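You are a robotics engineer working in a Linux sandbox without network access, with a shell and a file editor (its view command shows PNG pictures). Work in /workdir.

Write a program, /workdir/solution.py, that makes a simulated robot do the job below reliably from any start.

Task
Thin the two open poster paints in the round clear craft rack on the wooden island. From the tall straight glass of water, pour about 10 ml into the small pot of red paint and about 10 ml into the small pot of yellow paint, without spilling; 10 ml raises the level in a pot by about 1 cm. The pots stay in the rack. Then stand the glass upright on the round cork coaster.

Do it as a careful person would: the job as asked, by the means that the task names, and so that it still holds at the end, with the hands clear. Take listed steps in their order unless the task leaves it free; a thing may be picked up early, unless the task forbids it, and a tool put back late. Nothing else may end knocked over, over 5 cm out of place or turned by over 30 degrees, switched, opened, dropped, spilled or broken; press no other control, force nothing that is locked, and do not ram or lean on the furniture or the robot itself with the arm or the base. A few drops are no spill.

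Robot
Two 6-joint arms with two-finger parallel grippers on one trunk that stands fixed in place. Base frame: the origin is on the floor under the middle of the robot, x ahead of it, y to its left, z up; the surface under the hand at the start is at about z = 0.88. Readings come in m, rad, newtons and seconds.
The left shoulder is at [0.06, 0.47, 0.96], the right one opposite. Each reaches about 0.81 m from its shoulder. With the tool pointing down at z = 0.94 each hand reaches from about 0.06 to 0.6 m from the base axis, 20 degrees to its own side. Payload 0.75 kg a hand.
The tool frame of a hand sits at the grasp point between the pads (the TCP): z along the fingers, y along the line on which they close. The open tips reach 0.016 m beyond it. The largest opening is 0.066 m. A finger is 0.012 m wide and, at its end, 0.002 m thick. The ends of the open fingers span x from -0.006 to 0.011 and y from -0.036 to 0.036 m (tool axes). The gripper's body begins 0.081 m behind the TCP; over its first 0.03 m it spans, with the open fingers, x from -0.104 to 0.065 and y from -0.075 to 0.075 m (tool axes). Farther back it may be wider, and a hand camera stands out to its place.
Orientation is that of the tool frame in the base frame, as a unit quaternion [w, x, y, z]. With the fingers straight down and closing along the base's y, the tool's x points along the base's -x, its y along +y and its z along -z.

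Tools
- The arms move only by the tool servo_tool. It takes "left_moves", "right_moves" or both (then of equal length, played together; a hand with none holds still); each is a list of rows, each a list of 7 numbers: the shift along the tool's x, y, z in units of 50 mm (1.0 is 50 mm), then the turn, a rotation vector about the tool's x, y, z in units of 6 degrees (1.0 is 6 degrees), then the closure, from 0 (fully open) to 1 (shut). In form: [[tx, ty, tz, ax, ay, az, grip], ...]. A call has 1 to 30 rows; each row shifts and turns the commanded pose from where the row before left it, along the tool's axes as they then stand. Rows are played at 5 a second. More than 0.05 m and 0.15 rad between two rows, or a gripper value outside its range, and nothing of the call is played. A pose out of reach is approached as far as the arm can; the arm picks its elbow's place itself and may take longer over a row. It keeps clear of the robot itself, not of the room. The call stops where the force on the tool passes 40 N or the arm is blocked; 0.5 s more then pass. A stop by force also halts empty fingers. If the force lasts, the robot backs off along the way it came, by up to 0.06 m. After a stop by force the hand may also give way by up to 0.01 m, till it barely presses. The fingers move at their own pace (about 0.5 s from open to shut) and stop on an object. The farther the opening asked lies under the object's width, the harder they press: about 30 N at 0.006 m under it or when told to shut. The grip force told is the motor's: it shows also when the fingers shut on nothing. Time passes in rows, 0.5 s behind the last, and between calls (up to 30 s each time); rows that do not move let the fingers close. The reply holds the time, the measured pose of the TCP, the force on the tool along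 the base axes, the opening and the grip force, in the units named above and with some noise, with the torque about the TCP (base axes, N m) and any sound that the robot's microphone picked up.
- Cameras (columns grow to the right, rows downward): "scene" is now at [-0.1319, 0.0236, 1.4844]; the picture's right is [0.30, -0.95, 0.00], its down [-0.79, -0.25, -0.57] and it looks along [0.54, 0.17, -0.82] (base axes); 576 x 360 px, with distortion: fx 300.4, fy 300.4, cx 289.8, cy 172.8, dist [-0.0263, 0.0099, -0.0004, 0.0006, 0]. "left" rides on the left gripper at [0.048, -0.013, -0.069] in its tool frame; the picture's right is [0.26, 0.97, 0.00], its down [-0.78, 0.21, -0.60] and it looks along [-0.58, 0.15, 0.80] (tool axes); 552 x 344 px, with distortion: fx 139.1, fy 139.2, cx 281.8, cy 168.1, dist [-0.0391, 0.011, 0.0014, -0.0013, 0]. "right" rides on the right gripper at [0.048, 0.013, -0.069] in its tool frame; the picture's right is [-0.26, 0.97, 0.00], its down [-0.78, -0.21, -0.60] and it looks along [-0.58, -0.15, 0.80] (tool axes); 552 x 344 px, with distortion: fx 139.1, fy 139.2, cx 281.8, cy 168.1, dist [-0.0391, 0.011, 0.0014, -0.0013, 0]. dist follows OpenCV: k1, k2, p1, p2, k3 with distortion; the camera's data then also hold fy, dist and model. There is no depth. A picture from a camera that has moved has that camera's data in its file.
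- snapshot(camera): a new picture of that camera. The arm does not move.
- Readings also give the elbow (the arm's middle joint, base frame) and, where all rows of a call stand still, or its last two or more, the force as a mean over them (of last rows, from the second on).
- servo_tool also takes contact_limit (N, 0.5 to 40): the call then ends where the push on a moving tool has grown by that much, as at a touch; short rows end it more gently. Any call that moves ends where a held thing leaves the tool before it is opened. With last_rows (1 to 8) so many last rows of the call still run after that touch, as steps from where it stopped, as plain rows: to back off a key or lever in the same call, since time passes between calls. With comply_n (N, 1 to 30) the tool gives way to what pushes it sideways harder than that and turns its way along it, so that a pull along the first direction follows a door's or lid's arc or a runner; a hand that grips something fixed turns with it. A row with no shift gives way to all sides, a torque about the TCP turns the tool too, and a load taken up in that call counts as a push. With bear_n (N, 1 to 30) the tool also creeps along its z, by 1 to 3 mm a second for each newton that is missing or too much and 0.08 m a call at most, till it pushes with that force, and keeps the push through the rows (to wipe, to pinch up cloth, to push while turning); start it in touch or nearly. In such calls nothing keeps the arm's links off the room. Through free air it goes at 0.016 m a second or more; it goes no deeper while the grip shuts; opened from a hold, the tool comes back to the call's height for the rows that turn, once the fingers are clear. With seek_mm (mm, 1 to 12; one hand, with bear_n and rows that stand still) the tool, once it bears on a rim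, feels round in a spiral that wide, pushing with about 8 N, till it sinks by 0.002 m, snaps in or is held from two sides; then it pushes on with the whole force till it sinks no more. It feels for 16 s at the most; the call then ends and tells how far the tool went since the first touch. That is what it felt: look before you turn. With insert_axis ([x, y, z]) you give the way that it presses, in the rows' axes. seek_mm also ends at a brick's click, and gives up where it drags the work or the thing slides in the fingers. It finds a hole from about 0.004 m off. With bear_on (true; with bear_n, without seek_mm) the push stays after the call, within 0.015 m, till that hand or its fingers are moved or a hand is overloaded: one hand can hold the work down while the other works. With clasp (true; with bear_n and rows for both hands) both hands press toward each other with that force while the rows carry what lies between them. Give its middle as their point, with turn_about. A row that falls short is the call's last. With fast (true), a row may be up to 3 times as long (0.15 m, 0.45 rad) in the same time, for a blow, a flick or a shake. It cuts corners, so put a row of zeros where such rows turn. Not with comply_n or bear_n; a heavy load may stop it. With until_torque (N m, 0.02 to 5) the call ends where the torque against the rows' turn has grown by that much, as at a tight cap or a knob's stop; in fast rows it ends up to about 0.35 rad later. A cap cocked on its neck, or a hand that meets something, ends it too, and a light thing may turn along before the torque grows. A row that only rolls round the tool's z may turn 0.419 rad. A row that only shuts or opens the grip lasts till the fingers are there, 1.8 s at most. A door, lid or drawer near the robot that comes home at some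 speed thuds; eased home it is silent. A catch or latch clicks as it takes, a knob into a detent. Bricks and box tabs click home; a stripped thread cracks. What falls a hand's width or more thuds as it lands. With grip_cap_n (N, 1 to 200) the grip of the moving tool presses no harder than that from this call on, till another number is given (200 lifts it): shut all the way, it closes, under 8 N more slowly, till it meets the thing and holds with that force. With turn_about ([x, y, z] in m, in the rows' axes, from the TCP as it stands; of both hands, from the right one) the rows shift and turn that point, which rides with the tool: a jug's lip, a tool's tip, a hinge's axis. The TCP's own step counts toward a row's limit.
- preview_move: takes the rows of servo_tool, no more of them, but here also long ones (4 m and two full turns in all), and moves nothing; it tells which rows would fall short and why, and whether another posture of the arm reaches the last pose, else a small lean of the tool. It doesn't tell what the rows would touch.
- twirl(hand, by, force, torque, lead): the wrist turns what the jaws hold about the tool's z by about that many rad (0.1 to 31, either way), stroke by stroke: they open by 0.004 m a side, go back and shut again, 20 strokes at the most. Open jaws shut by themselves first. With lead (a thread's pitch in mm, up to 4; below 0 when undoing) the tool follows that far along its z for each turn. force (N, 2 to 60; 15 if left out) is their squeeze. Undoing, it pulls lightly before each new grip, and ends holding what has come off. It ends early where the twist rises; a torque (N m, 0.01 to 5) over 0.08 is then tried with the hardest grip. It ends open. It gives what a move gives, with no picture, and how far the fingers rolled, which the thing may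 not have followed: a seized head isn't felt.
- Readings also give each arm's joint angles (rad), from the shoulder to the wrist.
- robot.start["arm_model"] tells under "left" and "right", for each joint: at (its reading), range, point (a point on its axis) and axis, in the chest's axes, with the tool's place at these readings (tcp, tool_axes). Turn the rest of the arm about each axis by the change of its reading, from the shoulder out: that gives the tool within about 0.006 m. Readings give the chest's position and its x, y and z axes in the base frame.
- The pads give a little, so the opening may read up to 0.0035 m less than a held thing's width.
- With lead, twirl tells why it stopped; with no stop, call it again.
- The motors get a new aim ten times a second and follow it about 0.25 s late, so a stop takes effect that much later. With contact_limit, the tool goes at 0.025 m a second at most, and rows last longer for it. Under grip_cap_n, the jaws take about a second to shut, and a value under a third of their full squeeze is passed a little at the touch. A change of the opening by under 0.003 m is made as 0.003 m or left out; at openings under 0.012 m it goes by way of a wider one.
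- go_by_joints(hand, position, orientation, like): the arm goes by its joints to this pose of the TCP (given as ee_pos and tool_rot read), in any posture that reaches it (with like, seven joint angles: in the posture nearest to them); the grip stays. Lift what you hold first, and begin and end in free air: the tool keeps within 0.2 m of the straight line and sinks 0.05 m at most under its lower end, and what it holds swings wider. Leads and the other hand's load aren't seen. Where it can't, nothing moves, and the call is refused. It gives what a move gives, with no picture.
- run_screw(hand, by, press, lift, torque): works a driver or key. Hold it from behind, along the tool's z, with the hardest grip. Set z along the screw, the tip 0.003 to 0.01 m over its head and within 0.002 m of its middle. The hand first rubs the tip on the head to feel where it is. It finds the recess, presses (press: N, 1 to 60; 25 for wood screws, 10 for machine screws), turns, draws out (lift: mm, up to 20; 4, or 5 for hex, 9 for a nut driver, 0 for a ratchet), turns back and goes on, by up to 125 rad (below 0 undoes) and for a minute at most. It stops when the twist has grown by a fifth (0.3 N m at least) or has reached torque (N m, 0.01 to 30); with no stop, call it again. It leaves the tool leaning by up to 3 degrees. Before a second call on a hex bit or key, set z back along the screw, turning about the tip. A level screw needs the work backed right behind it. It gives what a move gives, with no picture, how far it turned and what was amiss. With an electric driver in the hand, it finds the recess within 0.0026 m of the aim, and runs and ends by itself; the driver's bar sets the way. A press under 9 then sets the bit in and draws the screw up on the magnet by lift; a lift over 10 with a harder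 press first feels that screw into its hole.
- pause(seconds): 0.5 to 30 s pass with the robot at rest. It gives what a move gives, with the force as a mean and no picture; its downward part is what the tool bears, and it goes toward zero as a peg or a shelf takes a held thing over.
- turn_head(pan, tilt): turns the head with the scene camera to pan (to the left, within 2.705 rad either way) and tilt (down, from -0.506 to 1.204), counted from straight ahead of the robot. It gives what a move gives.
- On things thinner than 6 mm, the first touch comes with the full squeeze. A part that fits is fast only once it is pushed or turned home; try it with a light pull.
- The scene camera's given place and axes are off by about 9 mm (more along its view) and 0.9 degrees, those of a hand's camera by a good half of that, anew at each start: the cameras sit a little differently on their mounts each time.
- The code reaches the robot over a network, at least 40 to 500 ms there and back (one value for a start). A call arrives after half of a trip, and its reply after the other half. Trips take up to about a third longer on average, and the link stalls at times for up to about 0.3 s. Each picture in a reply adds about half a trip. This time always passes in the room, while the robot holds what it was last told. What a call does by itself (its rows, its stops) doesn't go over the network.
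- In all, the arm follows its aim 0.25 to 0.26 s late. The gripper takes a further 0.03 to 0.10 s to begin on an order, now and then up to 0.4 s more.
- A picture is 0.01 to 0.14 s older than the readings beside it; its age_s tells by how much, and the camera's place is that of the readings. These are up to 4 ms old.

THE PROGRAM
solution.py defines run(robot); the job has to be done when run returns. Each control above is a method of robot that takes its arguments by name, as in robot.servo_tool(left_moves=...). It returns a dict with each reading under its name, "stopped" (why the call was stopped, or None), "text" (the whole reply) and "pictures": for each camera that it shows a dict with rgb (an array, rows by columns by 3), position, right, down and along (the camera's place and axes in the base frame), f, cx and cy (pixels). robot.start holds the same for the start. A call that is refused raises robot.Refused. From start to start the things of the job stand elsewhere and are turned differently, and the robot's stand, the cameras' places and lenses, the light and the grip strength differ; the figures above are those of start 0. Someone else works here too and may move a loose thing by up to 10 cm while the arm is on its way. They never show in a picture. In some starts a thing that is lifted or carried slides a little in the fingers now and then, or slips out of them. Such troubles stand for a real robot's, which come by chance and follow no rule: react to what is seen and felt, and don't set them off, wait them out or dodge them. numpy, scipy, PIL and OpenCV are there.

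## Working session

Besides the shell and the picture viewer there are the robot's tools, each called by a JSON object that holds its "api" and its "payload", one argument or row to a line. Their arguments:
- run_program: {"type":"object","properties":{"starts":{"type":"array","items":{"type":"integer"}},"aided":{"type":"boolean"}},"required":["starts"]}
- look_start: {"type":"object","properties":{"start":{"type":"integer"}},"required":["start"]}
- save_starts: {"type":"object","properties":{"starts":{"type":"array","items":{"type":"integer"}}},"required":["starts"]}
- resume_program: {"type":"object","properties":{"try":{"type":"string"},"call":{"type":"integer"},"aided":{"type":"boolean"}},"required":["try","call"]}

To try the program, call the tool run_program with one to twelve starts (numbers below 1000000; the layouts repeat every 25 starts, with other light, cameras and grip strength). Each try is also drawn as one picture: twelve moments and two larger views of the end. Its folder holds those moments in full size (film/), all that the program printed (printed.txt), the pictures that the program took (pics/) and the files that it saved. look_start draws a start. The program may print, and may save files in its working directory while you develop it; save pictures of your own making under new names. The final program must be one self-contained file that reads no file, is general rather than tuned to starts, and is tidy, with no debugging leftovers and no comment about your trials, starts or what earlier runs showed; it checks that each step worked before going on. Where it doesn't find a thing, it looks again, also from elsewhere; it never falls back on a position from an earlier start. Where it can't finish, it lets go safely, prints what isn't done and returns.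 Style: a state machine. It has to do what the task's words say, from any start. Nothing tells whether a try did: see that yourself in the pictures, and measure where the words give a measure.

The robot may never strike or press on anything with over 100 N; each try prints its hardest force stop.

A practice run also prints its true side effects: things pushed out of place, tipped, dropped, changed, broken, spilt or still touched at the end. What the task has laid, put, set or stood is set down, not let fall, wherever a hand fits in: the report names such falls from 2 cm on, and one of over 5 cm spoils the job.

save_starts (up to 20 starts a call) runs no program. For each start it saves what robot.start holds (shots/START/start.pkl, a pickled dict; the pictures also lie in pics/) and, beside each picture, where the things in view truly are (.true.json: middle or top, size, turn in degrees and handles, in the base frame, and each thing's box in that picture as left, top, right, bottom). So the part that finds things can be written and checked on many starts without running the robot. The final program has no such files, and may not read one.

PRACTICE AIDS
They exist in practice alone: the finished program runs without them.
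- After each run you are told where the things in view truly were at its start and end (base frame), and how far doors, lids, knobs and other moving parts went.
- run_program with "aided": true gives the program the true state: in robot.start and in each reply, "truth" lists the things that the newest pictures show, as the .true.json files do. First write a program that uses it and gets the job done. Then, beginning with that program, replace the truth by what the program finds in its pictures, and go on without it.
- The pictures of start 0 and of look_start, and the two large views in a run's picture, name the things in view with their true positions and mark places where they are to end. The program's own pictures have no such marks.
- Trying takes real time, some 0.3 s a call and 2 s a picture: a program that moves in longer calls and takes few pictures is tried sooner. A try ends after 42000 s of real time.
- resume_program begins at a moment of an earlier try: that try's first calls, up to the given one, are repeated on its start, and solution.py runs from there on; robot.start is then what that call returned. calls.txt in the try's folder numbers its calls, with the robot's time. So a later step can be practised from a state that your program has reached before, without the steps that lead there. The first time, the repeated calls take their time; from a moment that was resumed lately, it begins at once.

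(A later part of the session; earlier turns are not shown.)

{"api": "run_program", "payload": {
  "starts": [141,142,143,144,145,146,147,149,152,155,156,181],
  "aided": true
}}

```text
start 141: the program ran to its end; ended at 138 s after 67 calls; force stops 0; side effects: highball tipped; spilled 73 ml or g; highball is still touched; something was spilt; picture: runs/031_start141/film.png
truly, at the start (base frame, m): tall glass middle [0.36, -0.232, 0.955], turned -8.0 degrees; poster paint pot middle [0.432, 0.108, 0.92], turned -90.0 degrees; poster paint pot middle [0.447, -0.03, 0.92], turned -90.0 degrees; coaster middle [0.714, -0.278, 0.883], turned -136.0 degrees; paint pot lid middle [0.35, 0.31, 0.886], turned -90.0 degrees; art brush middle [0.519, -0.067, 0.967], turned -90.0 degrees; paint pot lid middle [0.423, 0.013, 0.951], turned -90.0 degrees; wooden craft stick middle [0.497, -0.023, 0.983], turned -90.0 degrees; paint pot lid middle [0.35, 0.25, 0.886], turned -90.0 degrees; wooden craft stick middle [0.508, -0.024, 0.983], turned -90.0 degrees; wooden craft stick middle [0.519, -0.025, 0.984], turned -90.0 degrees; wooden craft stick middle [0.53, -0.025, 0.984], turned -90.0 degrees; poster paint pot middle [0.423, 0.013, 0.92], turned -90.0 degrees; paint pot lid middle [0.464, 0.03, 0.951], turned -90.0 degrees; paint pot lid middle [0.416, 0.06, 0.951], turned -90.0 degrees; poster paint pot middle [0.464, 0.03, 0.92], turned -90.0 degrees
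truly, at the end (base frame, m): tall glass middle [0.443, -0.496, 1.193], turned 172.0 degrees; poster paint pot middle [0.432, 0.108, 0.92], turned -90.0 degrees; poster paint pot middle [0.447, -0.03, 0.92], turned -90.0 degrees; coaster middle [0.714, -0.278, 0.883], turned -136.0 degrees; paint pot lid middle [0.35, 0.31, 0.886], turned -90.0 degrees; paint pot lid middle [0.35, 0.25, 0.886], turned -90.0 degrees; glue cap middle [0.518, 0.138, 1.029], turned -90.0 degrees
experiment 141 yellow True 9.5
The yellow paint has got about 9.6 ml.
tilt 122

start 142: the program ran to its end; ended at 155 s after 70 calls; force stops 0; side effects: highball tipped; spilled 94 ml or g; highball is still touched; something was spilt; picture: runs/031_start142/film.png
truly, at the start (base frame, m): tall glass middle [0.349, -0.183, 0.955], turned 106.0 degrees; poster paint pot middle [0.374, 0.215, 0.92], turned 1.0 degrees; poster paint pot middle [0.36, 0.07, 0.92], turned -90.0 degrees; coaster middle [0.5, -0.088, 0.883], turned -95.0 degrees; paint pot lid middle [0.329, 0.16, 0.951], turned -90.0 degrees; paint pot lid middle [0.336, 0.113, 0.951], turned -90.0 degrees; glue cap middle [0.437, 0.17, 1.029], turned -90.0 degrees; paint pot lid middle [0.378, 0.13, 0.951], turned -90.0 degrees; wooden craft stick middle [0.41, 0.077, 0.983], turned -90.0 degrees; glue cap middle [0.431, 0.238, 1.029], turned -90.0 degrees; wooden craft stick middle [0.421, 0.076, 0.983], turned -90.0 degrees; glue cap middle [0.467, 0.131, 1.023], turned -90.0 degrees; wooden craft stick middle [0.432, 0.075, 0.984], turned -90.0 degrees; poster paint pot middle [0.329, 0.16, 0.92], turned -90.0 degrees; poster paint pot middle [0.336, 0.113, 0.92], turned -90.0 degrees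; art brush middle [0.432, 0.033, 0.967], turned -90.0 degrees
truly, at the end (base frame, m): tall glass middle [0.442, -0.498, 1.187], turned 46.0 degrees; poster paint pot middle [0.374, 0.215, 0.92], turned 1.0 degrees; poster paint pot middle [0.36, 0.07, 0.92], turned -90.0 degrees; coaster middle [0.5, -0.088, 0.883], turned -95.0 degrees; glue cap middle [0.431, 0.238, 1.029], turned -90.0 degrees; paint pot lid middle [0.35, 0.41, 0.886], turned -90.0 degrees; paint pot lid middle [0.35, 0.35, 0.886], turned -90.0 degrees; glue cap middle [0.437, 0.17, 1.029], turned -90.0 degrees; craft glue bottle middle [0.431, 0.238, 0.954], turned -90.0 degrees; glue cap middle [0.467, 0.131, 1.023], turned -90.0 degrees; paint pot lid middle [0.329, 0.16, 0.951], turned -90.0 degrees; tacky glue bottle middle [0.437, 0.17, 0.956], turned -90.0 degrees
experiment 142 yellow True 9.5
The yellow paint has got about 9.6 ml.
tilt 121

start 143: the program ran to its end; ended at 137 s after 69 calls; force stops 0; side effects: highball tipped; spilled 92 ml or g; highball is still touched; something was spilt; picture: runs/031_start143/film.png
truly, at the start (base frame, m): tall glass middle [0.361, -0.31, 0.955], turned 104.0 degrees; poster paint pot middle [0.378, 0.015, 0.92], turned -90.0 degrees; poster paint pot middle [0.393, -0.123, 0.92], turned -90.0 degrees; coaster middle [0.6, -0.347, 0.883], turned -179.0 degrees; art brush middle [0.465, -0.16, 0.967], turned -90.0 degrees; wooden craft stick middle [0.443, -0.116, 0.983], turned -90.0 degrees; wooden craft stick middle [0.454, -0.117, 0.983], turned -90.0 degrees; wooden craft stick middle [0.465, -0.118, 0.984], turned -90.0 degrees; wooden craft stick middle [0.476, -0.118, 0.984], turned -90.0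 degrees; paint pot lid middle [0.369, -0.08, 0.951], turned -90.0 degrees; paint pot lid middle [0.41, -0.063, 0.951], turned -90.0 degrees; poster paint pot middle [0.369, -0.08, 0.92], turned -90.0 degrees; paint pot lid middle [0.35, 0.31, 0.886], turned -90.0 degrees; glue cap middle [0.5, -0.062, 1.023], turned -90.0 degrees; paint pot lid middle [0.362, -0.033, 0.951], turned -90.0 degrees; green pencil middle [0.51, -0.1, 0.971], turned -90.0 degrees
truly, at the end (base frame, m): tall glass middle [0.442, -0.454, 1.203], turned 162.0 degrees; poster paint pot middle [0.378, 0.015, 0.92], turned -90.0 degrees; poster paint pot middle [0.393, -0.123, 0.92], turned -90.0 degrees; coaster middle [0.6, -0.347, 0.883], turned -179.0 degrees; art brush middle [0.465, -0.16, 0.967], turned -90.0 degrees; paint pot lid middle [0.35, 0.31, 0.886], turned -90.0 degrees; wooden craft stick middle [0.465, -0.117, 0.984], turned -90.0 degrees; wooden craft stick middle [0.454, -0.117, 0.983], turned -90.0 degrees; wooden craft stick middle [0.476, -0.118, 0.984], turned -90.0 degrees; wooden craft stick middle [0.443, -0.116, 0.982], turned -90.0 degrees; paint pot lid middle [0.35, 0.25, 0.886], turned -90.0 degrees; green pencil middle [0.524, -0.105, 0.968], turned -90.0 degrees; green pencil middle [0.51, -0.1, 0.971], turned -90.0 degrees; glue cap middle [0.5, -0.062, 1.023], turned -90.0 degrees; champagne flute middle [0.798, -0.269, 1.023], turned -90.0 degrees
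truly, parts that move: craft turntable turns from 0 (shut) to 360 (open) degrees: -0 at the start, -0 to -0 on the way, -0 at the end
experiment 143 red True 9.5
The red paint has got about 10.5 ml.
tilt 134

start 144: the program ran to its end; ended at 126 s after 63 calls; force stops 0; side effects: highball tipped; spilled 102 ml or g; highball is still touched; something was spilt; picture: runs/031_start144/film.png
truly, at the start (base frame, m): tall glass middle [0.362, -0.16, 0.955], turned 89.0 degrees; poster paint pot middle [0.438, 0.058, 0.92], turned -90.0 degrees; poster paint pot middle [0.453, -0.08, 0.92], turned -90.0 degrees; coaster middle [0.63, -0.269, 0.883], turned -96.0 degrees; paint pot lid middle [0.429, -0.037, 0.951], turned -90.0 degrees; wooden craft stick middle [0.503, -0.073, 0.983], turned -90.0 degrees; art brush middle [0.525, -0.117, 0.967], turned -90.0 degrees; wooden craft stick middle [0.514, -0.074, 0.983], turned -90.0 degrees; wooden craft stick middle [0.525, -0.075, 0.984], turned -90.0 degrees; paint pot lid middle [0.422, 0.01, 0.951], turned -90.0 degrees; poster paint pot middle [0.429, -0.037, 0.92], turned -90.0 degrees; paint pot lid middle [0.47, -0.02, 0.951], turned -90.0 degrees; wooden craft stick middle [0.536, -0.075, 0.984], turned -90.0 degrees; poster paint pot middle [0.422, 0.01, 0.92], turned -90.0 degrees; poster paint pot middle [0.47, -0.02, 0.92], turned -90.0 degrees; glue cap middle [0.53, 0.02, 1.029], turned -90.0 degrees
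truly, at the end (base frame, m): tall glass middle [0.44, -0.455, 1.199], turned -168.0 degrees; poster paint pot middle [0.438, 0.058, 0.92], turned -90.0 degrees; poster paint pot middle [0.453, -0.08, 0.92], turned -90.0 degrees; coaster middle [0.63, -0.269, 0.883], turned -96.0 degrees; art brush middle [0.525, -0.117, 0.967], turned -90.0 degrees; paint pot lid middle [0.3, 0.26, 0.886], turned -90.0 degrees; wooden craft stick middle [0.503, -0.073, 0.982], turned -90.0 degrees; wooden craft stick middle [0.514, -0.074, 0.983], turned -90.0 degrees; wooden craft stick middle [0.525, -0.074, 0.984], turned -90.0 degrees
truly, parts that move: craft turntable turns from 0 (shut) to 360 (open) degrees: -0 at the start, -0 to -0 on the way, -0 at the end
experiment 144 red True 9.5
The red paint has got about 9.8 ml.
tilt 134

start 145: the program ran to its end; ended at 175 s after 81 calls; force stops 0; side effects: highball tipped; spilled 87 ml or g; highball is still touched; something was spilt; picture: runs/031_start145/film.png
truly, at the start (base frame, m): tall glass middle [0.345, -0.248, 0.955], turned -131.0 degrees; poster paint pot middle [0.378, 0.039, 0.92], turned -90.0 degrees; poster paint pot middle [0.393, -0.099, 0.92], turned -90.0 degrees; coaster middle [0.617, -0.313, 0.883], turned 11.0 degrees; art brush middle [0.465, -0.136, 0.967], turned -90.0 degrees; wooden craft stick middle [0.443, -0.092, 0.983], turned -90.0 degrees; wooden craft stick middle [0.454, -0.093, 0.983], turned -90.0 degrees; wooden craft stick middle [0.465, -0.094, 0.984], turned -90.0 degrees; wooden craft stick middle [0.476, -0.094, 0.984], turned -90.0 degrees; paint pot lid middle [0.35, 0.31, 0.886], turned -90.0 degrees; paint pot lid middle [0.369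, -0.056, 0.951], turned -90.0 degrees; paint pot lid middle [0.41, -0.039, 0.951], turned -90.0 degrees; poster paint pot middle [0.369, -0.056, 0.92], turned -90.0 degrees; paint pot lid middle [0.35, 0.25, 0.886], turned -90.0 degrees; green pencil middle [0.51, -0.076, 0.971], turned -90.0 degrees; glue cap middle [0.5, -0.038, 1.023], turned -90.0 degrees
truly, at the end (base frame, m): tall glass middle [0.447, -0.447, 1.179], turned 90.0 degrees; poster paint pot middle [0.378, 0.039, 0.92], turned -90.0 degrees; poster paint pot middle [0.393, -0.099, 0.92], turned -90.0 degrees; coaster middle [0.617, -0.313, 0.883], turned 11.0 degrees; art brush middle [0.465, -0.136, 0.967], turned -90.0 degrees; paint pot lid middle [0.35, 0.31, 0.886], turned -90.0 degrees; paint pot lid middle [0.35, 0.25, 0.886], turned -90.0 degrees; wooden craft stick middle [0.454, -0.093, 0.983], turned -90.0 degrees; wooden craft stick middle [0.465, -0.093, 0.984], turned -90.0 degrees; wooden craft stick middle [0.443, -0.092, 0.982], turned -90.0 degrees; wooden craft stick middle [0.476, -0.094, 0.984], turned -90.0 degrees
truly, parts that move: craft turntable turns from 0 (shut) to 360 (open) degrees: -0 at the start, -0 to -0 on the way, -0 at the end
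experiment 145 red True 9.5
The red paint has got about 8.8 ml.
tilt 102

start 146: the program ran to its end; ended at 145 s after 66 calls; force stops 0; side effects: highball tipped; spilled 99 ml or g; highball is still touched; something was spilt; picture: runs/031_start146/film.png
truly, at the start (base frame, m): tall glass middle [0.494, -0.047, 0.955], turned -68.0 degrees; poster paint pot middle [0.328, 0.208, 0.92], turned -90.0 degrees; poster paint pot middle [0.343, 0.07, 0.92], turned -90.0 degrees; coaster middle [0.499, -0.172, 0.883], turned 44.0 degrees; paint pot lid middle [0.319, 0.113, 0.951], turned -90.0 degrees; paint pot lid middle [0.312, 0.16, 0.951], turned -90.0 degrees; glue cap middle [0.42, 0.17, 1.029], turned -90.0 degrees; wooden craft stick middle [0.393, 0.077, 0.983], turned -90.0 degrees; paint pot lid middle [0.36, 0.13, 0.951], turned -90.0 degrees; wooden craft stick middle [0.404, 0.076, 0.983], turned -90.0 degrees; glue cap middle [0.414, 0.238, 1.029], turned -90.0 degrees; glue cap middle [0.45, 0.131, 1.023], turned -90.0 degrees; wooden craft stick middle [0.415, 0.075, 0.984], turned -90.0 degrees; wooden craft stick middle [0.426, 0.075, 0.984], turned -90.0 degrees; poster paint pot middle [0.319, 0.113, 0.92], turned -90.0 degrees; poster paint pot middle [0.312, 0.16, 0.92], turned -90.0 degrees
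truly, at the end (base frame, m): tall glass middle [0.447, -0.48, 1.184], turned -162.0 degrees; poster paint pot middle [0.328, 0.208, 0.92], turned -90.0 degrees; poster paint pot middle [0.343, 0.07, 0.92], turned -90.0 degrees; coaster middle [0.499, -0.172, 0.883], turned 44.0 degrees; glue cap middle [0.414, 0.238, 1.029], turned -90.0 degrees; paint pot lid middle [0.35, 0.41, 0.886], turned -90.0 degrees; paint pot lid middle [0.35, 0.35, 0.886], turned -90.0 degrees; glue cap middle [0.42, 0.17, 1.029], turned -90.0 degrees; craft glue bottle middle [0.414, 0.238, 0.954], turned -90.0 degrees; glue cap middle [0.45, 0.131, 1.023], turned -90.0 degrees; tacky glue bottle middle [0.42, 0.17, 0.956], turned -90.0 degrees; paint pot lid middle [0.312, 0.16, 0.951], turned -90.0 degrees
truly, parts that move: craft turntable turns from 0 (shut) to 360 (open) degrees: -0 at the start, -0 to -0 on the way, -0 at the end
experiment 146 yellow True 9.5
The yellow paint has got about 8.8 ml.
tilt 120

start 147: the program ran to its end; ended at 268 s after 148 calls; force stops 0; side effects: highball tipped; spilled 96 ml or g; highball is still touched; something was spilt; picture: runs/031_start147/film.png
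truly, at the start (base frame, m): tall glass middle [0.309, -0.003, 0.955], turned 34.0 degrees; poster paint pot middle [0.241, 0.258, 0.92], turned -90.0 degrees; poster paint pot middle [0.256, 0.12, 0.92], turned -90.0 degrees; coaster middle [0.402, -0.189, 0.883], turned 122.0 degrees; wooden craft stick middle [0.306, 0.127, 0.983], turned -90.0 degrees; glue cap middle [0.333, 0.22, 1.029], turned -90.0 degrees; wooden craft stick middle [0.317, 0.126, 0.983], turned -90.0 degrees; glue cap middle [0.363, 0.181, 1.023], turned -90.0 degrees; wooden craft stick middle [0.328, 0.125, 0.984], turned -90.0 degrees; wooden craft stick middle [0.339, 0.125, 0.984], turned -90.0 degrees; art brush middle [0.328, 0.083, 0.967], turned -90.0 degrees; paint pot lid middle [0.232, 0.163, 0.951], turned -90.0 degrees; paint pot lid middle [0.274, 0.18, 0.951], turned -90.0 degrees; paint pot lid middle [0.225, 0.21, 0.951], turned -90.0 degrees; glue cap middle [0.327, 0.288, 1.029], turned -90.0 degrees; green pencil middle [0.373, 0.143, 0.971], turned -90.0 degrees
truly, at the end (base frame, m): tall glass middle [0.459, -0.498, 1.19], turned 76.0 degrees; poster paint pot middle [0.241, 0.258, 0.92], turned -90.0 degrees; poster paint pot middle [0.256, 0.12, 0.92], turned -90.0 degrees; coaster middle [0.402, -0.189, 0.883], turned 122.0 degrees; glue cap middle [0.327, 0.288, 1.029], turned -90.0 degrees; glue cap middle [0.333, 0.22, 1.029], turned -90.0 degrees; craft glue bottle middle [0.327, 0.288, 0.954], turned -90.0 degrees; paint pot lid middle [0.35, 0.46, 0.886], turned -90.0 degrees; paint pot lid middle [0.35, 0.4, 0.886], turned -90.0 degrees; glue cap middle [0.363, 0.181, 1.023], turned -90.0 degrees; tacky glue bottle middle [0.333, 0.22, 0.956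], turned -90.0 degrees; paint pot lid middle [0.225, 0.21, 0.951], turned -90.0 degrees; paper glue bottle middle [0.363, 0.181, 0.953], turned -90.0 degrees; paint pot lid middle [0.274, 0.18, 0.951], turned -90.0 degrees; craft turntable middle [0.347, 0.194, 0.928], turned to -0.0 degrees (shut 0.0, open 360.0); green pencil middle [0.373, 0.143, 0.971], turned -90.0 degrees
truly, parts that move: craft turntable turns from 0 (shut) to 360 (open) degrees: -0 at the start, -0 to -0 on the way, -0 at the end
experiment 147 yellow False 9.5
aim: the glass slid in the fingers
The glass slid in the fingers and is put back.
The yellow paint has got about 9.9 ml.
tilt 117

start 149: the program ran to its end; ended at 162 s after 72 calls; force stops 0; side effects: highball tipped; spilled 85 ml or g; highball is still touched; something was spilt; picture: runs/031_start149/film.png
truly, at the start (base frame, m): tall glass middle [0.441, -0.027, 0.955], turned 92.0 degrees; poster paint pot middle [0.486, 0.269, 0.92], turned -82.0 degrees; poster paint pot middle [0.474, 0.12, 0.92], turned -90.0 degrees; coaster middle [0.469, -0.15, 0.883], turned 43.0 degrees; paint pot lid middle [0.443, 0.21, 0.951], turned -90.0 degrees; paint pot lid middle [0.45, 0.163, 0.951], turned -90.0 degrees; poster paint pot middle [0.443, 0.21, 0.92], turned -90.0 degrees; paint pot lid middle [0.491, 0.18, 0.951], turned -90.0 degrees; poster paint pot middle [0.45, 0.163, 0.92], turned -90.0 degrees; glue cap middle [0.551, 0.22, 1.029], turned -90.0 degrees; wooden craft stick middle [0.524, 0.127, 0.983], turned -90.0 degrees; glue cap middle [0.545, 0.288, 1.029], turned -90.0 degrees; wooden craft stick middle [0.535, 0.126, 0.983], turned -90.0 degrees; poster paint pot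 middle [0.491, 0.18, 0.92], turned -90.0 degrees; wooden craft stick middle [0.546, 0.125, 0.984], turned -90.0 degrees; glue cap middle [0.581, 0.181, 1.023], turned -90.0 degrees
truly, at the end (base frame, m): tall glass middle [-0.134, 0.809, 1.187], turned 27.0 degrees; poster paint pot middle [0.486, 0.269, 0.92], turned -82.0 degrees; poster paint pot middle [0.475, 0.12, 0.92], turned -90.0 degrees; coaster middle [0.469, -0.15, 0.883], turned 43.0 degrees
experiment 149 yellow False 9.5
The yellow paint has got about 9.9 ml.
tilt 122

start 152: the program ran to its end; ended at 140 s after 71 calls; force stops 0; side effects: highball tipped; spilled 86 ml or g; highball is still touched; something was spilt; picture: runs/031_start152/film.png
truly, at the start (base frame, m): tall glass middle [0.389, 0.021, 0.955], turned -131.0 degrees; poster paint pot middle [0.414, 0.268, 0.92], turned 80.0 degrees; poster paint pot middle [0.412, 0.12, 0.92], turned -90.0 degrees; coaster middle [0.584, -0.081, 0.883], turned -68.0 degrees; paint pot lid middle [0.381, 0.21, 0.951], turned -90.0 degrees; paint pot lid middle [0.388, 0.163, 0.951], turned -90.0 degrees; glue cap middle [0.483, 0.288, 1.029], turned -90.0 degrees; glue cap middle [0.489, 0.22, 1.029], turned -90.0 degrees; paint pot lid middle [0.429, 0.18, 0.951], turned -90.0 degrees; poster paint pot middle [0.381, 0.21, 0.92], turned -90.0 degrees; poster paint pot middle [0.388, 0.163, 0.92], turned -90.0 degrees; wooden craft stick middle [0.462, 0.127, 0.983], turned -90.0 degrees; wooden craft stick middle [0.473, 0.126, 0.983], turned -90.0 degrees; glue cap middle [0.519, 0.181, 1.023], turned -90.0 degrees; poster paint pot middle [0.429, 0.18, 0.92], turned -90.0 degrees; wooden craft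 stick middle [0.484, 0.125, 0.984], turned -90.0 degrees
truly, at the end (base frame, m): tall glass middle [0.452, -0.478, 1.185], turned -96.0 degrees; poster paint pot middle [0.414, 0.268, 0.92], turned 80.0 degrees; poster paint pot middle [0.412, 0.12, 0.92], turned -90.0 degrees; coaster middle [0.584, -0.081, 0.883], turned -68.0 degrees; glue cap middle [0.483, 0.288, 1.029], turned -90.0 degrees; glue cap middle [0.489, 0.22, 1.029], turned -90.0 degrees; paint pot lid middle [0.45, 0.46, 0.886], turned -90.0 degrees; paint pot lid middle [0.45, 0.4, 0.886], turned -90.0 degrees; craft glue bottle middle [0.483, 0.288, 0.954], turned -90.0 degrees; paint pot lid middle [0.381, 0.21, 0.951], turned -90.0 degrees; glue cap middle [0.519, 0.181, 1.023], turned -90.0 degrees; tacky glue bottle middle [0.489, 0.22, 0.956], turned -90.0 degrees; paint pot lid middle [0.429, 0.18, 0.951], turned -90.0 degrees; poster paint pot middle [0.381, 0.21, 0.92], turned -90.0 degrees; paint pot lid middle [0.388, 0.163, 0.951], turned -90.0 degrees; wooden craft stick middle [0.462, 0.127, 0.982], turned -90.0 degrees
truly, parts that move: craft turntable turns from 0 (shut) to 360 (open) degrees: -0 at the start, -0 to -0 on the way, -0 at the end
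experiment 152 yellow False 9.5
The yellow paint has got about 9.1 ml.
tilt 117

start 155: the program ran to its end; ended at 142 s after 61 calls; force stops 0; side effects: highball tipped; spilled 95 ml or g; highball is still touched; something was spilt; picture: runs/031_start155/film.png
truly, at the start (base frame, m): tall glass middle [0.327, -0.089, 0.955], turned -71.0 degrees; poster paint pot middle [0.378, 0.169, 0.92], turned -90.0 degrees; poster paint pot middle [0.393, 0.031, 0.92], turned -90.0 degrees; coaster middle [0.586, -0.15, 0.883], turned -67.0 degrees; paint pot lid middle [0.362, 0.121, 0.951], turned -90.0 degrees; paint pot lid middle [0.369, 0.074, 0.951], turned -90.0 degrees; glue cap middle [0.47, 0.131, 1.029], turned -90.0 degrees; paint pot lid middle [0.411, 0.091, 0.951], turned -90.0 degrees; glue cap middle [0.464, 0.199, 1.029], turned -90.0 degrees; poster paint pot middle [0.362, 0.121, 0.92], turned -90.0 degrees; wooden craft stick middle [0.443, 0.038, 0.983], turned -90.0 degrees; poster paint pot middle [0.369, 0.074, 0.92], turned -90.0 degrees; wooden craft stick middle [0.454, 0.037, 0.983], turned -90.0 degrees; glue cap middle [0.5, 0.092, 1.023], turned -90.0 degrees; wooden craft stick middle [0.465, 0.036, 0.984], turned -90.0 degrees; poster paint pot middle [0.411, 0.091, 0.92], turned -90.0 degrees
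truly, at the end (base frame, m): tall glass middle [0.444, -0.486, 1.183], turned -130.0 degrees; poster paint pot middle [0.378, 0.169, 0.92], turned -90.0 degrees; poster paint pot middle [0.393, 0.031, 0.92], turned -90.0 degrees; coaster middle [0.586, -0.15, 0.883], turned -67.0 degrees; paint pot lid middle [0.35, 0.45, 0.886], turned -90.0 degrees; paint pot lid middle [0.35, 0.51, 0.886], turned -90.0 degrees; glue cap middle [0.464, 0.199, 1.029], turned -90.0 degrees; craft glue bottle middle [0.464, 0.199, 0.954], turned -90.0 degrees; glue cap middle [0.47, 0.131, 1.029], turned -90.0 degrees
experiment 155 yellow False 9.5
The yellow paint has got about 9.0 ml.
tilt 123

start 156: the program ran to its end; ended at 134 s after 68 calls; force stops 0; side effects: highball tipped; spilled 79 ml or g; highball is still touched; something was spilt; picture: runs/031_start156/film.png
truly, at the start (base frame, m): tall glass middle [0.591, -0.107, 0.955], turned -136.0 degrees; poster paint pot middle [0.45, 0.158, 0.92], turned -90.0 degrees; poster paint pot middle [0.465, 0.02, 0.92], turned -90.0 degrees; coaster middle [0.546, -0.25, 0.883], turned 37.0 degrees; paint pot lid middle [0.434, 0.11, 0.951], turned -90.0 degrees; paint pot lid middle [0.441, 0.063, 0.951], turned -90.0 degrees; poster paint pot middle [0.434, 0.11, 0.92], turned -90.0 degrees; paint pot lid middle [0.483, 0.08, 0.951], turned -90.0 degrees; poster paint pot middle [0.441, 0.063, 0.92], turned -90.0 degrees; glue cap middle [0.542, 0.12, 1.029], turned -90.0 degrees; glue cap middle [0.536, 0.188, 1.029], turned -90.0 degrees; wooden craft stick middle [0.515, 0.027, 0.983], turned -90.0 degrees; wooden craft stick middle [0.526, 0.026, 0.983], turned -90.0 degrees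; poster paint pot middle [0.483, 0.08, 0.92], turned -90.0 degrees; wooden craft stick middle [0.537, 0.025, 0.984], turned -90.0 degrees; glue cap middle [0.572, 0.081, 1.023], turned -90.0 degrees
truly, at the end (base frame, m): tall glass middle [0.449, -0.49, 1.183], turned -119.0 degrees; poster paint pot middle [0.45, 0.158, 0.92], turned -90.0 degrees; poster paint pot middle [0.465, 0.02, 0.92], turned -90.0 degrees; coaster middle [0.546, -0.25, 0.883], turned 37.0 degrees; paint pot lid middle [0.5, 0.36, 0.886], turned -90.0 degrees; glue cap middle [0.536, 0.188, 1.029], turned -90.0 degrees; paint pot lid middle [0.5, 0.3, 0.886], turned -90.0 degrees
truly, parts that move: craft turntable turns from 0 (shut) to 360 (open) degrees: -0 at the start, -0 to -0 on the way, -0 at the end
experiment 156 yellow False 9.5
The yellow paint has got about 10.0 ml.
tilt 120

start 181: the program ran to its end; ended at 139 s after 73 calls; force stops 0; side effects: highball tipped; spilled 90 ml or g; highball is still touched; something was spilt; picture: runs/031_start181/film.png
truly, at the start (base frame, m): tall glass middle [0.591, -0.107, 0.955], turned -136.0 degrees; poster paint pot middle [0.45, 0.158, 0.92], turned -90.0 degrees; poster paint pot middle [0.465, 0.02, 0.92], turned -90.0 degrees; coaster middle [0.546, -0.25, 0.883], turned 37.0 degrees; paint pot lid middle [0.434, 0.11, 0.951], turned -90.0 degrees; paint pot lid middle [0.441, 0.063, 0.951], turned -90.0 degrees; poster paint pot middle [0.434, 0.11, 0.92], turned -90.0 degrees; paint pot lid middle [0.482, 0.08, 0.951], turned -90.0 degrees; poster paint pot middle [0.441, 0.063, 0.92], turned -90.0 degrees; glue cap middle [0.542, 0.12, 1.029], turned -90.0 degrees; glue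 cap middle [0.536, 0.188, 1.029], turned -90.0 degrees; wooden craft stick middle [0.515, 0.027, 0.983], turned -90.0 degrees; poster paint pot middle [0.482, 0.08, 0.92], turned -90.0 degrees; wooden craft stick middle [0.526, 0.026, 0.983], turned -90.0 degrees; wooden craft stick middle [0.537, 0.025, 0.984], turned -90.0 degrees; glue cap middle [0.572, 0.081, 1.023], turned -90.0 degrees
truly, at the end (base frame, m): tall glass middle [0.444, -0.486, 1.189], turned -119.0 degrees; poster paint pot middle [0.45, 0.158, 0.92], turned -90.0 degrees; poster paint pot middle [0.465, 0.02, 0.92], turned -90.0 degrees; coaster middle [0.546, -0.25, 0.883], turned 37.0 degrees; paint pot lid middle [0.5, 0.36, 0.886], turned -90.0 degrees; glue cap middle [0.536, 0.188, 1.029], turned -90.0 degrees; paint pot lid middle [0.5, 0.3, 0.886], turned -90.0 degrees
truly, parts that move: craft turntable turns from 0 (shut) to 360 (open) degrees: -0 at the start, -0 to -0 on the way, -0 at the end
experiment 181 yellow False 9.5
The yellow paint has got about 10.2 ml.
tilt 123
```

```bash
cd /workdir/dev; ls; cat src/45_dose.py; cat truthml.py; cat pour_wet.txt
```

```text
an14.py
an14b.py
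b1.py
b2.py
b3.py
band.py
band2.py
baretest.py
build.py
co1.py
co2.py
co3.py
co4.py
coframes.pkl
contact.py
corks.pkl
cotest.py
crop.py
ctest.py
ctest2.py
ctest3.py
ctest4.py
cyc.py
dsim.py
dsim2.py
dsim3.py
dump.py
e1.py
e10.py
e11.py
e12.py
e13.py
e2.py
e3.py
e4.py
e5.py
e6.py
e7.py
e8.py
e9.py
edge.py
ev.py
explore.py
fing.py
fing2.py
force.py
force2.py
fov.py
fr14.pkl
fr14b.pkl
g2.py
gdbg.py
gfalse.py
gfit.py
gl1.py
gsheet.py
gtest.py
gtune.py
gv.py
gv2.py
gw.py
hook.py
hs.py
last.py
layouts.py
ld.py
lib.py
lib0.py
lib1.py
m0.png
m1.png
m2.png
mkexp.py
mkres.py
mont.py
nframes.py
nopour.py
ov.py
pa.py
pe.py
pf.py
pf2.py
plantest.py
potfit.pkl
potfit.py
pots.py
potset.pkl
potset.py
pour_dry.txt
pour_wet.txt
pr.py
pshow.py
ptest.py
ptest2.py
py_.py
rackov.py
rackov2.py
rackov3.py
rel.py
relmap.py
rimfit.py
s.png
s1.png
s2.png
scan.py
scenes.pkl
scenetest.py
seq1.py
seqs.pkl
seqs.py
sheet.py
show.py
sights.pkl
sq.py
src
src_ctx10
src_ctx11
src_ctx7
src_ctx8
src_ctx9
stest.py
sub.py
sv.py
t1.py
t2.py
t3.py
t4.py
takes.pkl
takes.py
tk.py
top.py
tq.py
truthml.py
tv.py
vis0.py
vis1.py
wetframes.pkl
wframes.py
why.py
why2.py
wl.pkl
wl1.py
wl2.py
wl3.py
wl4.py
wshow.py
wtest.py
x_low.py
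x_res.py
z.png
zoom.py
# ---------------------------------------------------------------- dosing, in millilitres

DOSE, PORTION, LEAST_PORTION = 9.5, 2.3, 0.8
ML_PER_RISE = 1e6 * np.pi * POT_BORE ** 2
TILT_PER_ML = 0.125 * DEG
REST_TILT, LAST_PEAK = 66.5 * DEG, 86 * DEG
STEP_WHEN_DRY, STEP_WHEN_HIDDEN = 2.2 * DEG, 0.7 * DEG
GUESSES = 6000


def bell(x, width):
    return np.exp(-0.5 * (x / width) ** 2) / (2.5 * width)


class Dose:
    """How much water a pot has got, and how far to tip the glass for the next portion.

    A trickle scatters in drops, so the water goes in short gushes: the glass is tipped to a peak
    and straight back. A gush grows with how far the peak lies beyond the tilt at which the glass
    begins to run. That tilt is unknown, and the pot's neck hides the last third of the rise, so
    many guesses are carried along and those that fit the pictures are kept (a particle filter).
    """

    def __init__(self, dry):
        self.dry, self.peak, self.rng = dry, 70.5 * DEG, np.random.default_rng(0)
        self.onset = (75 + self.noise(3.5)) * DEG
        self.gush = 2.6 * np.exp(self.noise(0.18))
        self.hidden_from = 6.3 + self.noise(0.8)
        self.amounts = np.zeros(GUESSES)

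    def noise(self, width):
        return width * self.rng.normal(size=GUESSES)

    def given(self):
        return self.amounts.mean()

    def enough(self):
        return self.given() > DOSE - LEAST_PORTION

    def over(self):
        return self.enough() or self.peak > LAST_PEAK

    def portions(self, peak):
        beyond = np.maximum(peak - self.onset - TILT_PER_ML * self.amounts, 0)
        return self.gush * (beyond / (3 * DEG)) ** 1.7

    def unsettle(self, angle):
        """The glass has been moved, so its tilt is known less well than before."""
        self.onset = self.onset + self.noise(angle)

    def read(self, level):
        """Keeps the guesses that fit a reading.

        A thin layer reads too high. A hidden level shows a false edge, and one near the brim none at all.
        The band pales as the pot fills, but less so where the surface looks grey.
        """
        amounts = self.amounts
        fit = np.interp(amounts, [8, 10.5], [0.005, 0.7])
        if level.depth is not None:
            rise = ML_PER_RISE * (self.dry.depth - level.depth)
            film = 0.5 * np.minimum(amounts / 0.3, 1) * np.exp(-amounts / 2)
            true = bell(rise - amounts - film, np.where(amounts < 0.1, 0.35, 0.7))
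            false = bell(rise - np.clip(amounts - 2, 0, 5.5), 1.2)
            fit = (1 - fit) * (true + np.where(amounts > self.hidden_from, 0.7, 0.08) * (false - true)) + 0.004
        paled, expected = level.shade - self.dry.shade, 0.17 * np.maximum(amounts - 4.7, 0)
        width = np.interp(amounts, [3, 6], [0.1, 0.22])
        fit = fit * (0.75 * bell(paled - expected, width) + 0.25 * bell(paled - np.minimum(expected, 0.5), width) + 0.03)
        kept = self.rng.choice(GUESSES, GUESSES, p=fit / fit.sum())
        self.onset, self.gush, self.hidden_from, self.amounts = (
            guesses[kept] for guesses in (self.onset, self.gush, self.hidden_from, amounts))

    def next_tilts(self):
        """The tilts, one for each row, that tip the next portion out. It is counted at once."""
        missing = DOSE - self.given()
        wanted = missing / np.ceil(missing / PORTION)
        step = np.interp(self.given(), [0.5, 6], [STEP_WHEN_DRY, STEP_WHEN_HIDDEN])
        for self.peak in np.arange(self.peak + step, REST_TILT + DEG, -0.1 * DEG):
            portions = self.portions(self.peak)
            if portions.mean() < wanted and np.percentile(portions, 90) < wanted + 1:
                break
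        self.unsettle(np.where(self.rng.random(GUESSES) < 0.03, 1.2, 0.07) * DEG)
        self.amounts = self.amounts + self.portions(self.peak + self.noise(0.2 * DEG)) * np.exp(self.noise(0.26))
        rising, falling = np.arange(self.peak, REST_TILT, -2.1 * DEG)[::-1], np.arange(self.peak, REST_TILT, -6 * DEG)
        return np.r_[rising, falling, REST_TILT]


FULL={141:87,142:108,143:106,144:116,145:95,146:113,147:108,149:99,152:97,155:106,156:91,181:104}
REST={'030_start141':77,'030_start142':97,'030_start143':97,'030_start144':107,'030_start145':88,'030_start146':104,'030_start147':98,'030_start149':90,'030_start152':91,'030_start156':83,'030_start181':96}
TRUE={r:FULL[int(r[9:])]-v for r,v in REST.items()}
    def read_level(self):
        """With the glass rolled back, reads how much water the pot has got and decides whether it needs more."""
        colour, hold = self.to_thin[0], self.hold
        dose = self.doses.get(colour)
        view = self.past_glass(self.check_hold())
        if not slid(hold, self.hold):
            self.hold = hold
        elif dose:
            dose.unsettle(DEG)
        self.mouth, _, seen = fit_pot(view, colour, self.mouth, self.pot_up)
        note("gauge", self.mouth * 1e3, self.pot_up[:2] / DEG, seen)
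        level = read_wall(view, self.mouth, self.pot_up)
        if seen < POT_KEPT or level is None or dose is None and (level.depth or 0) < 0.007:
            raise Trouble(f"the level in the {colour} pot does not show")
        dose = self.doses.setdefault(colour, Dose(level))
        dose.read(level)
        note("cycle", colour, dose.peak / DEG, (level.depth or 0) * 1e3, dose.amounts.std(), level.shade - dose.dry.shade, dose.given(), dose.onset.mean() / DEG, tilt_of(self.hold, self.arm.axes, self.pot_up) / DEG, self.lip_miss(self.mouth) * 1e3)
        if dose.over():
            self.rise()
            return self.choose
        return self.pour

    def pour(self):
        """Tips one portion into the pot, after bringing the lip back over it if the arm has sagged or the glass slid."""
        arm, colour = self.arm, self.to_thin[0]
        dose, miss = self.doses[colour], self.lip_miss(self.mouth)
        if norm(miss) > 0.01 or not fit_to_pour(self.hold):
            raise Trouble(f"the lip is no longer over the {colour} pot")
        if norm(miss[:2]) > 0.003 or not -0.003 < miss[2] < 0.004:
            arm.settle(arm.place - miss, arm.axes, tries=2)
            arm.relax()
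            dose.unsettle(0.3 * DEG)
        arm.roll(roll_for(self.hold, arm.aimed_axes(), dose.next_tilts(), self.pot_up))
        return self.read_level
```

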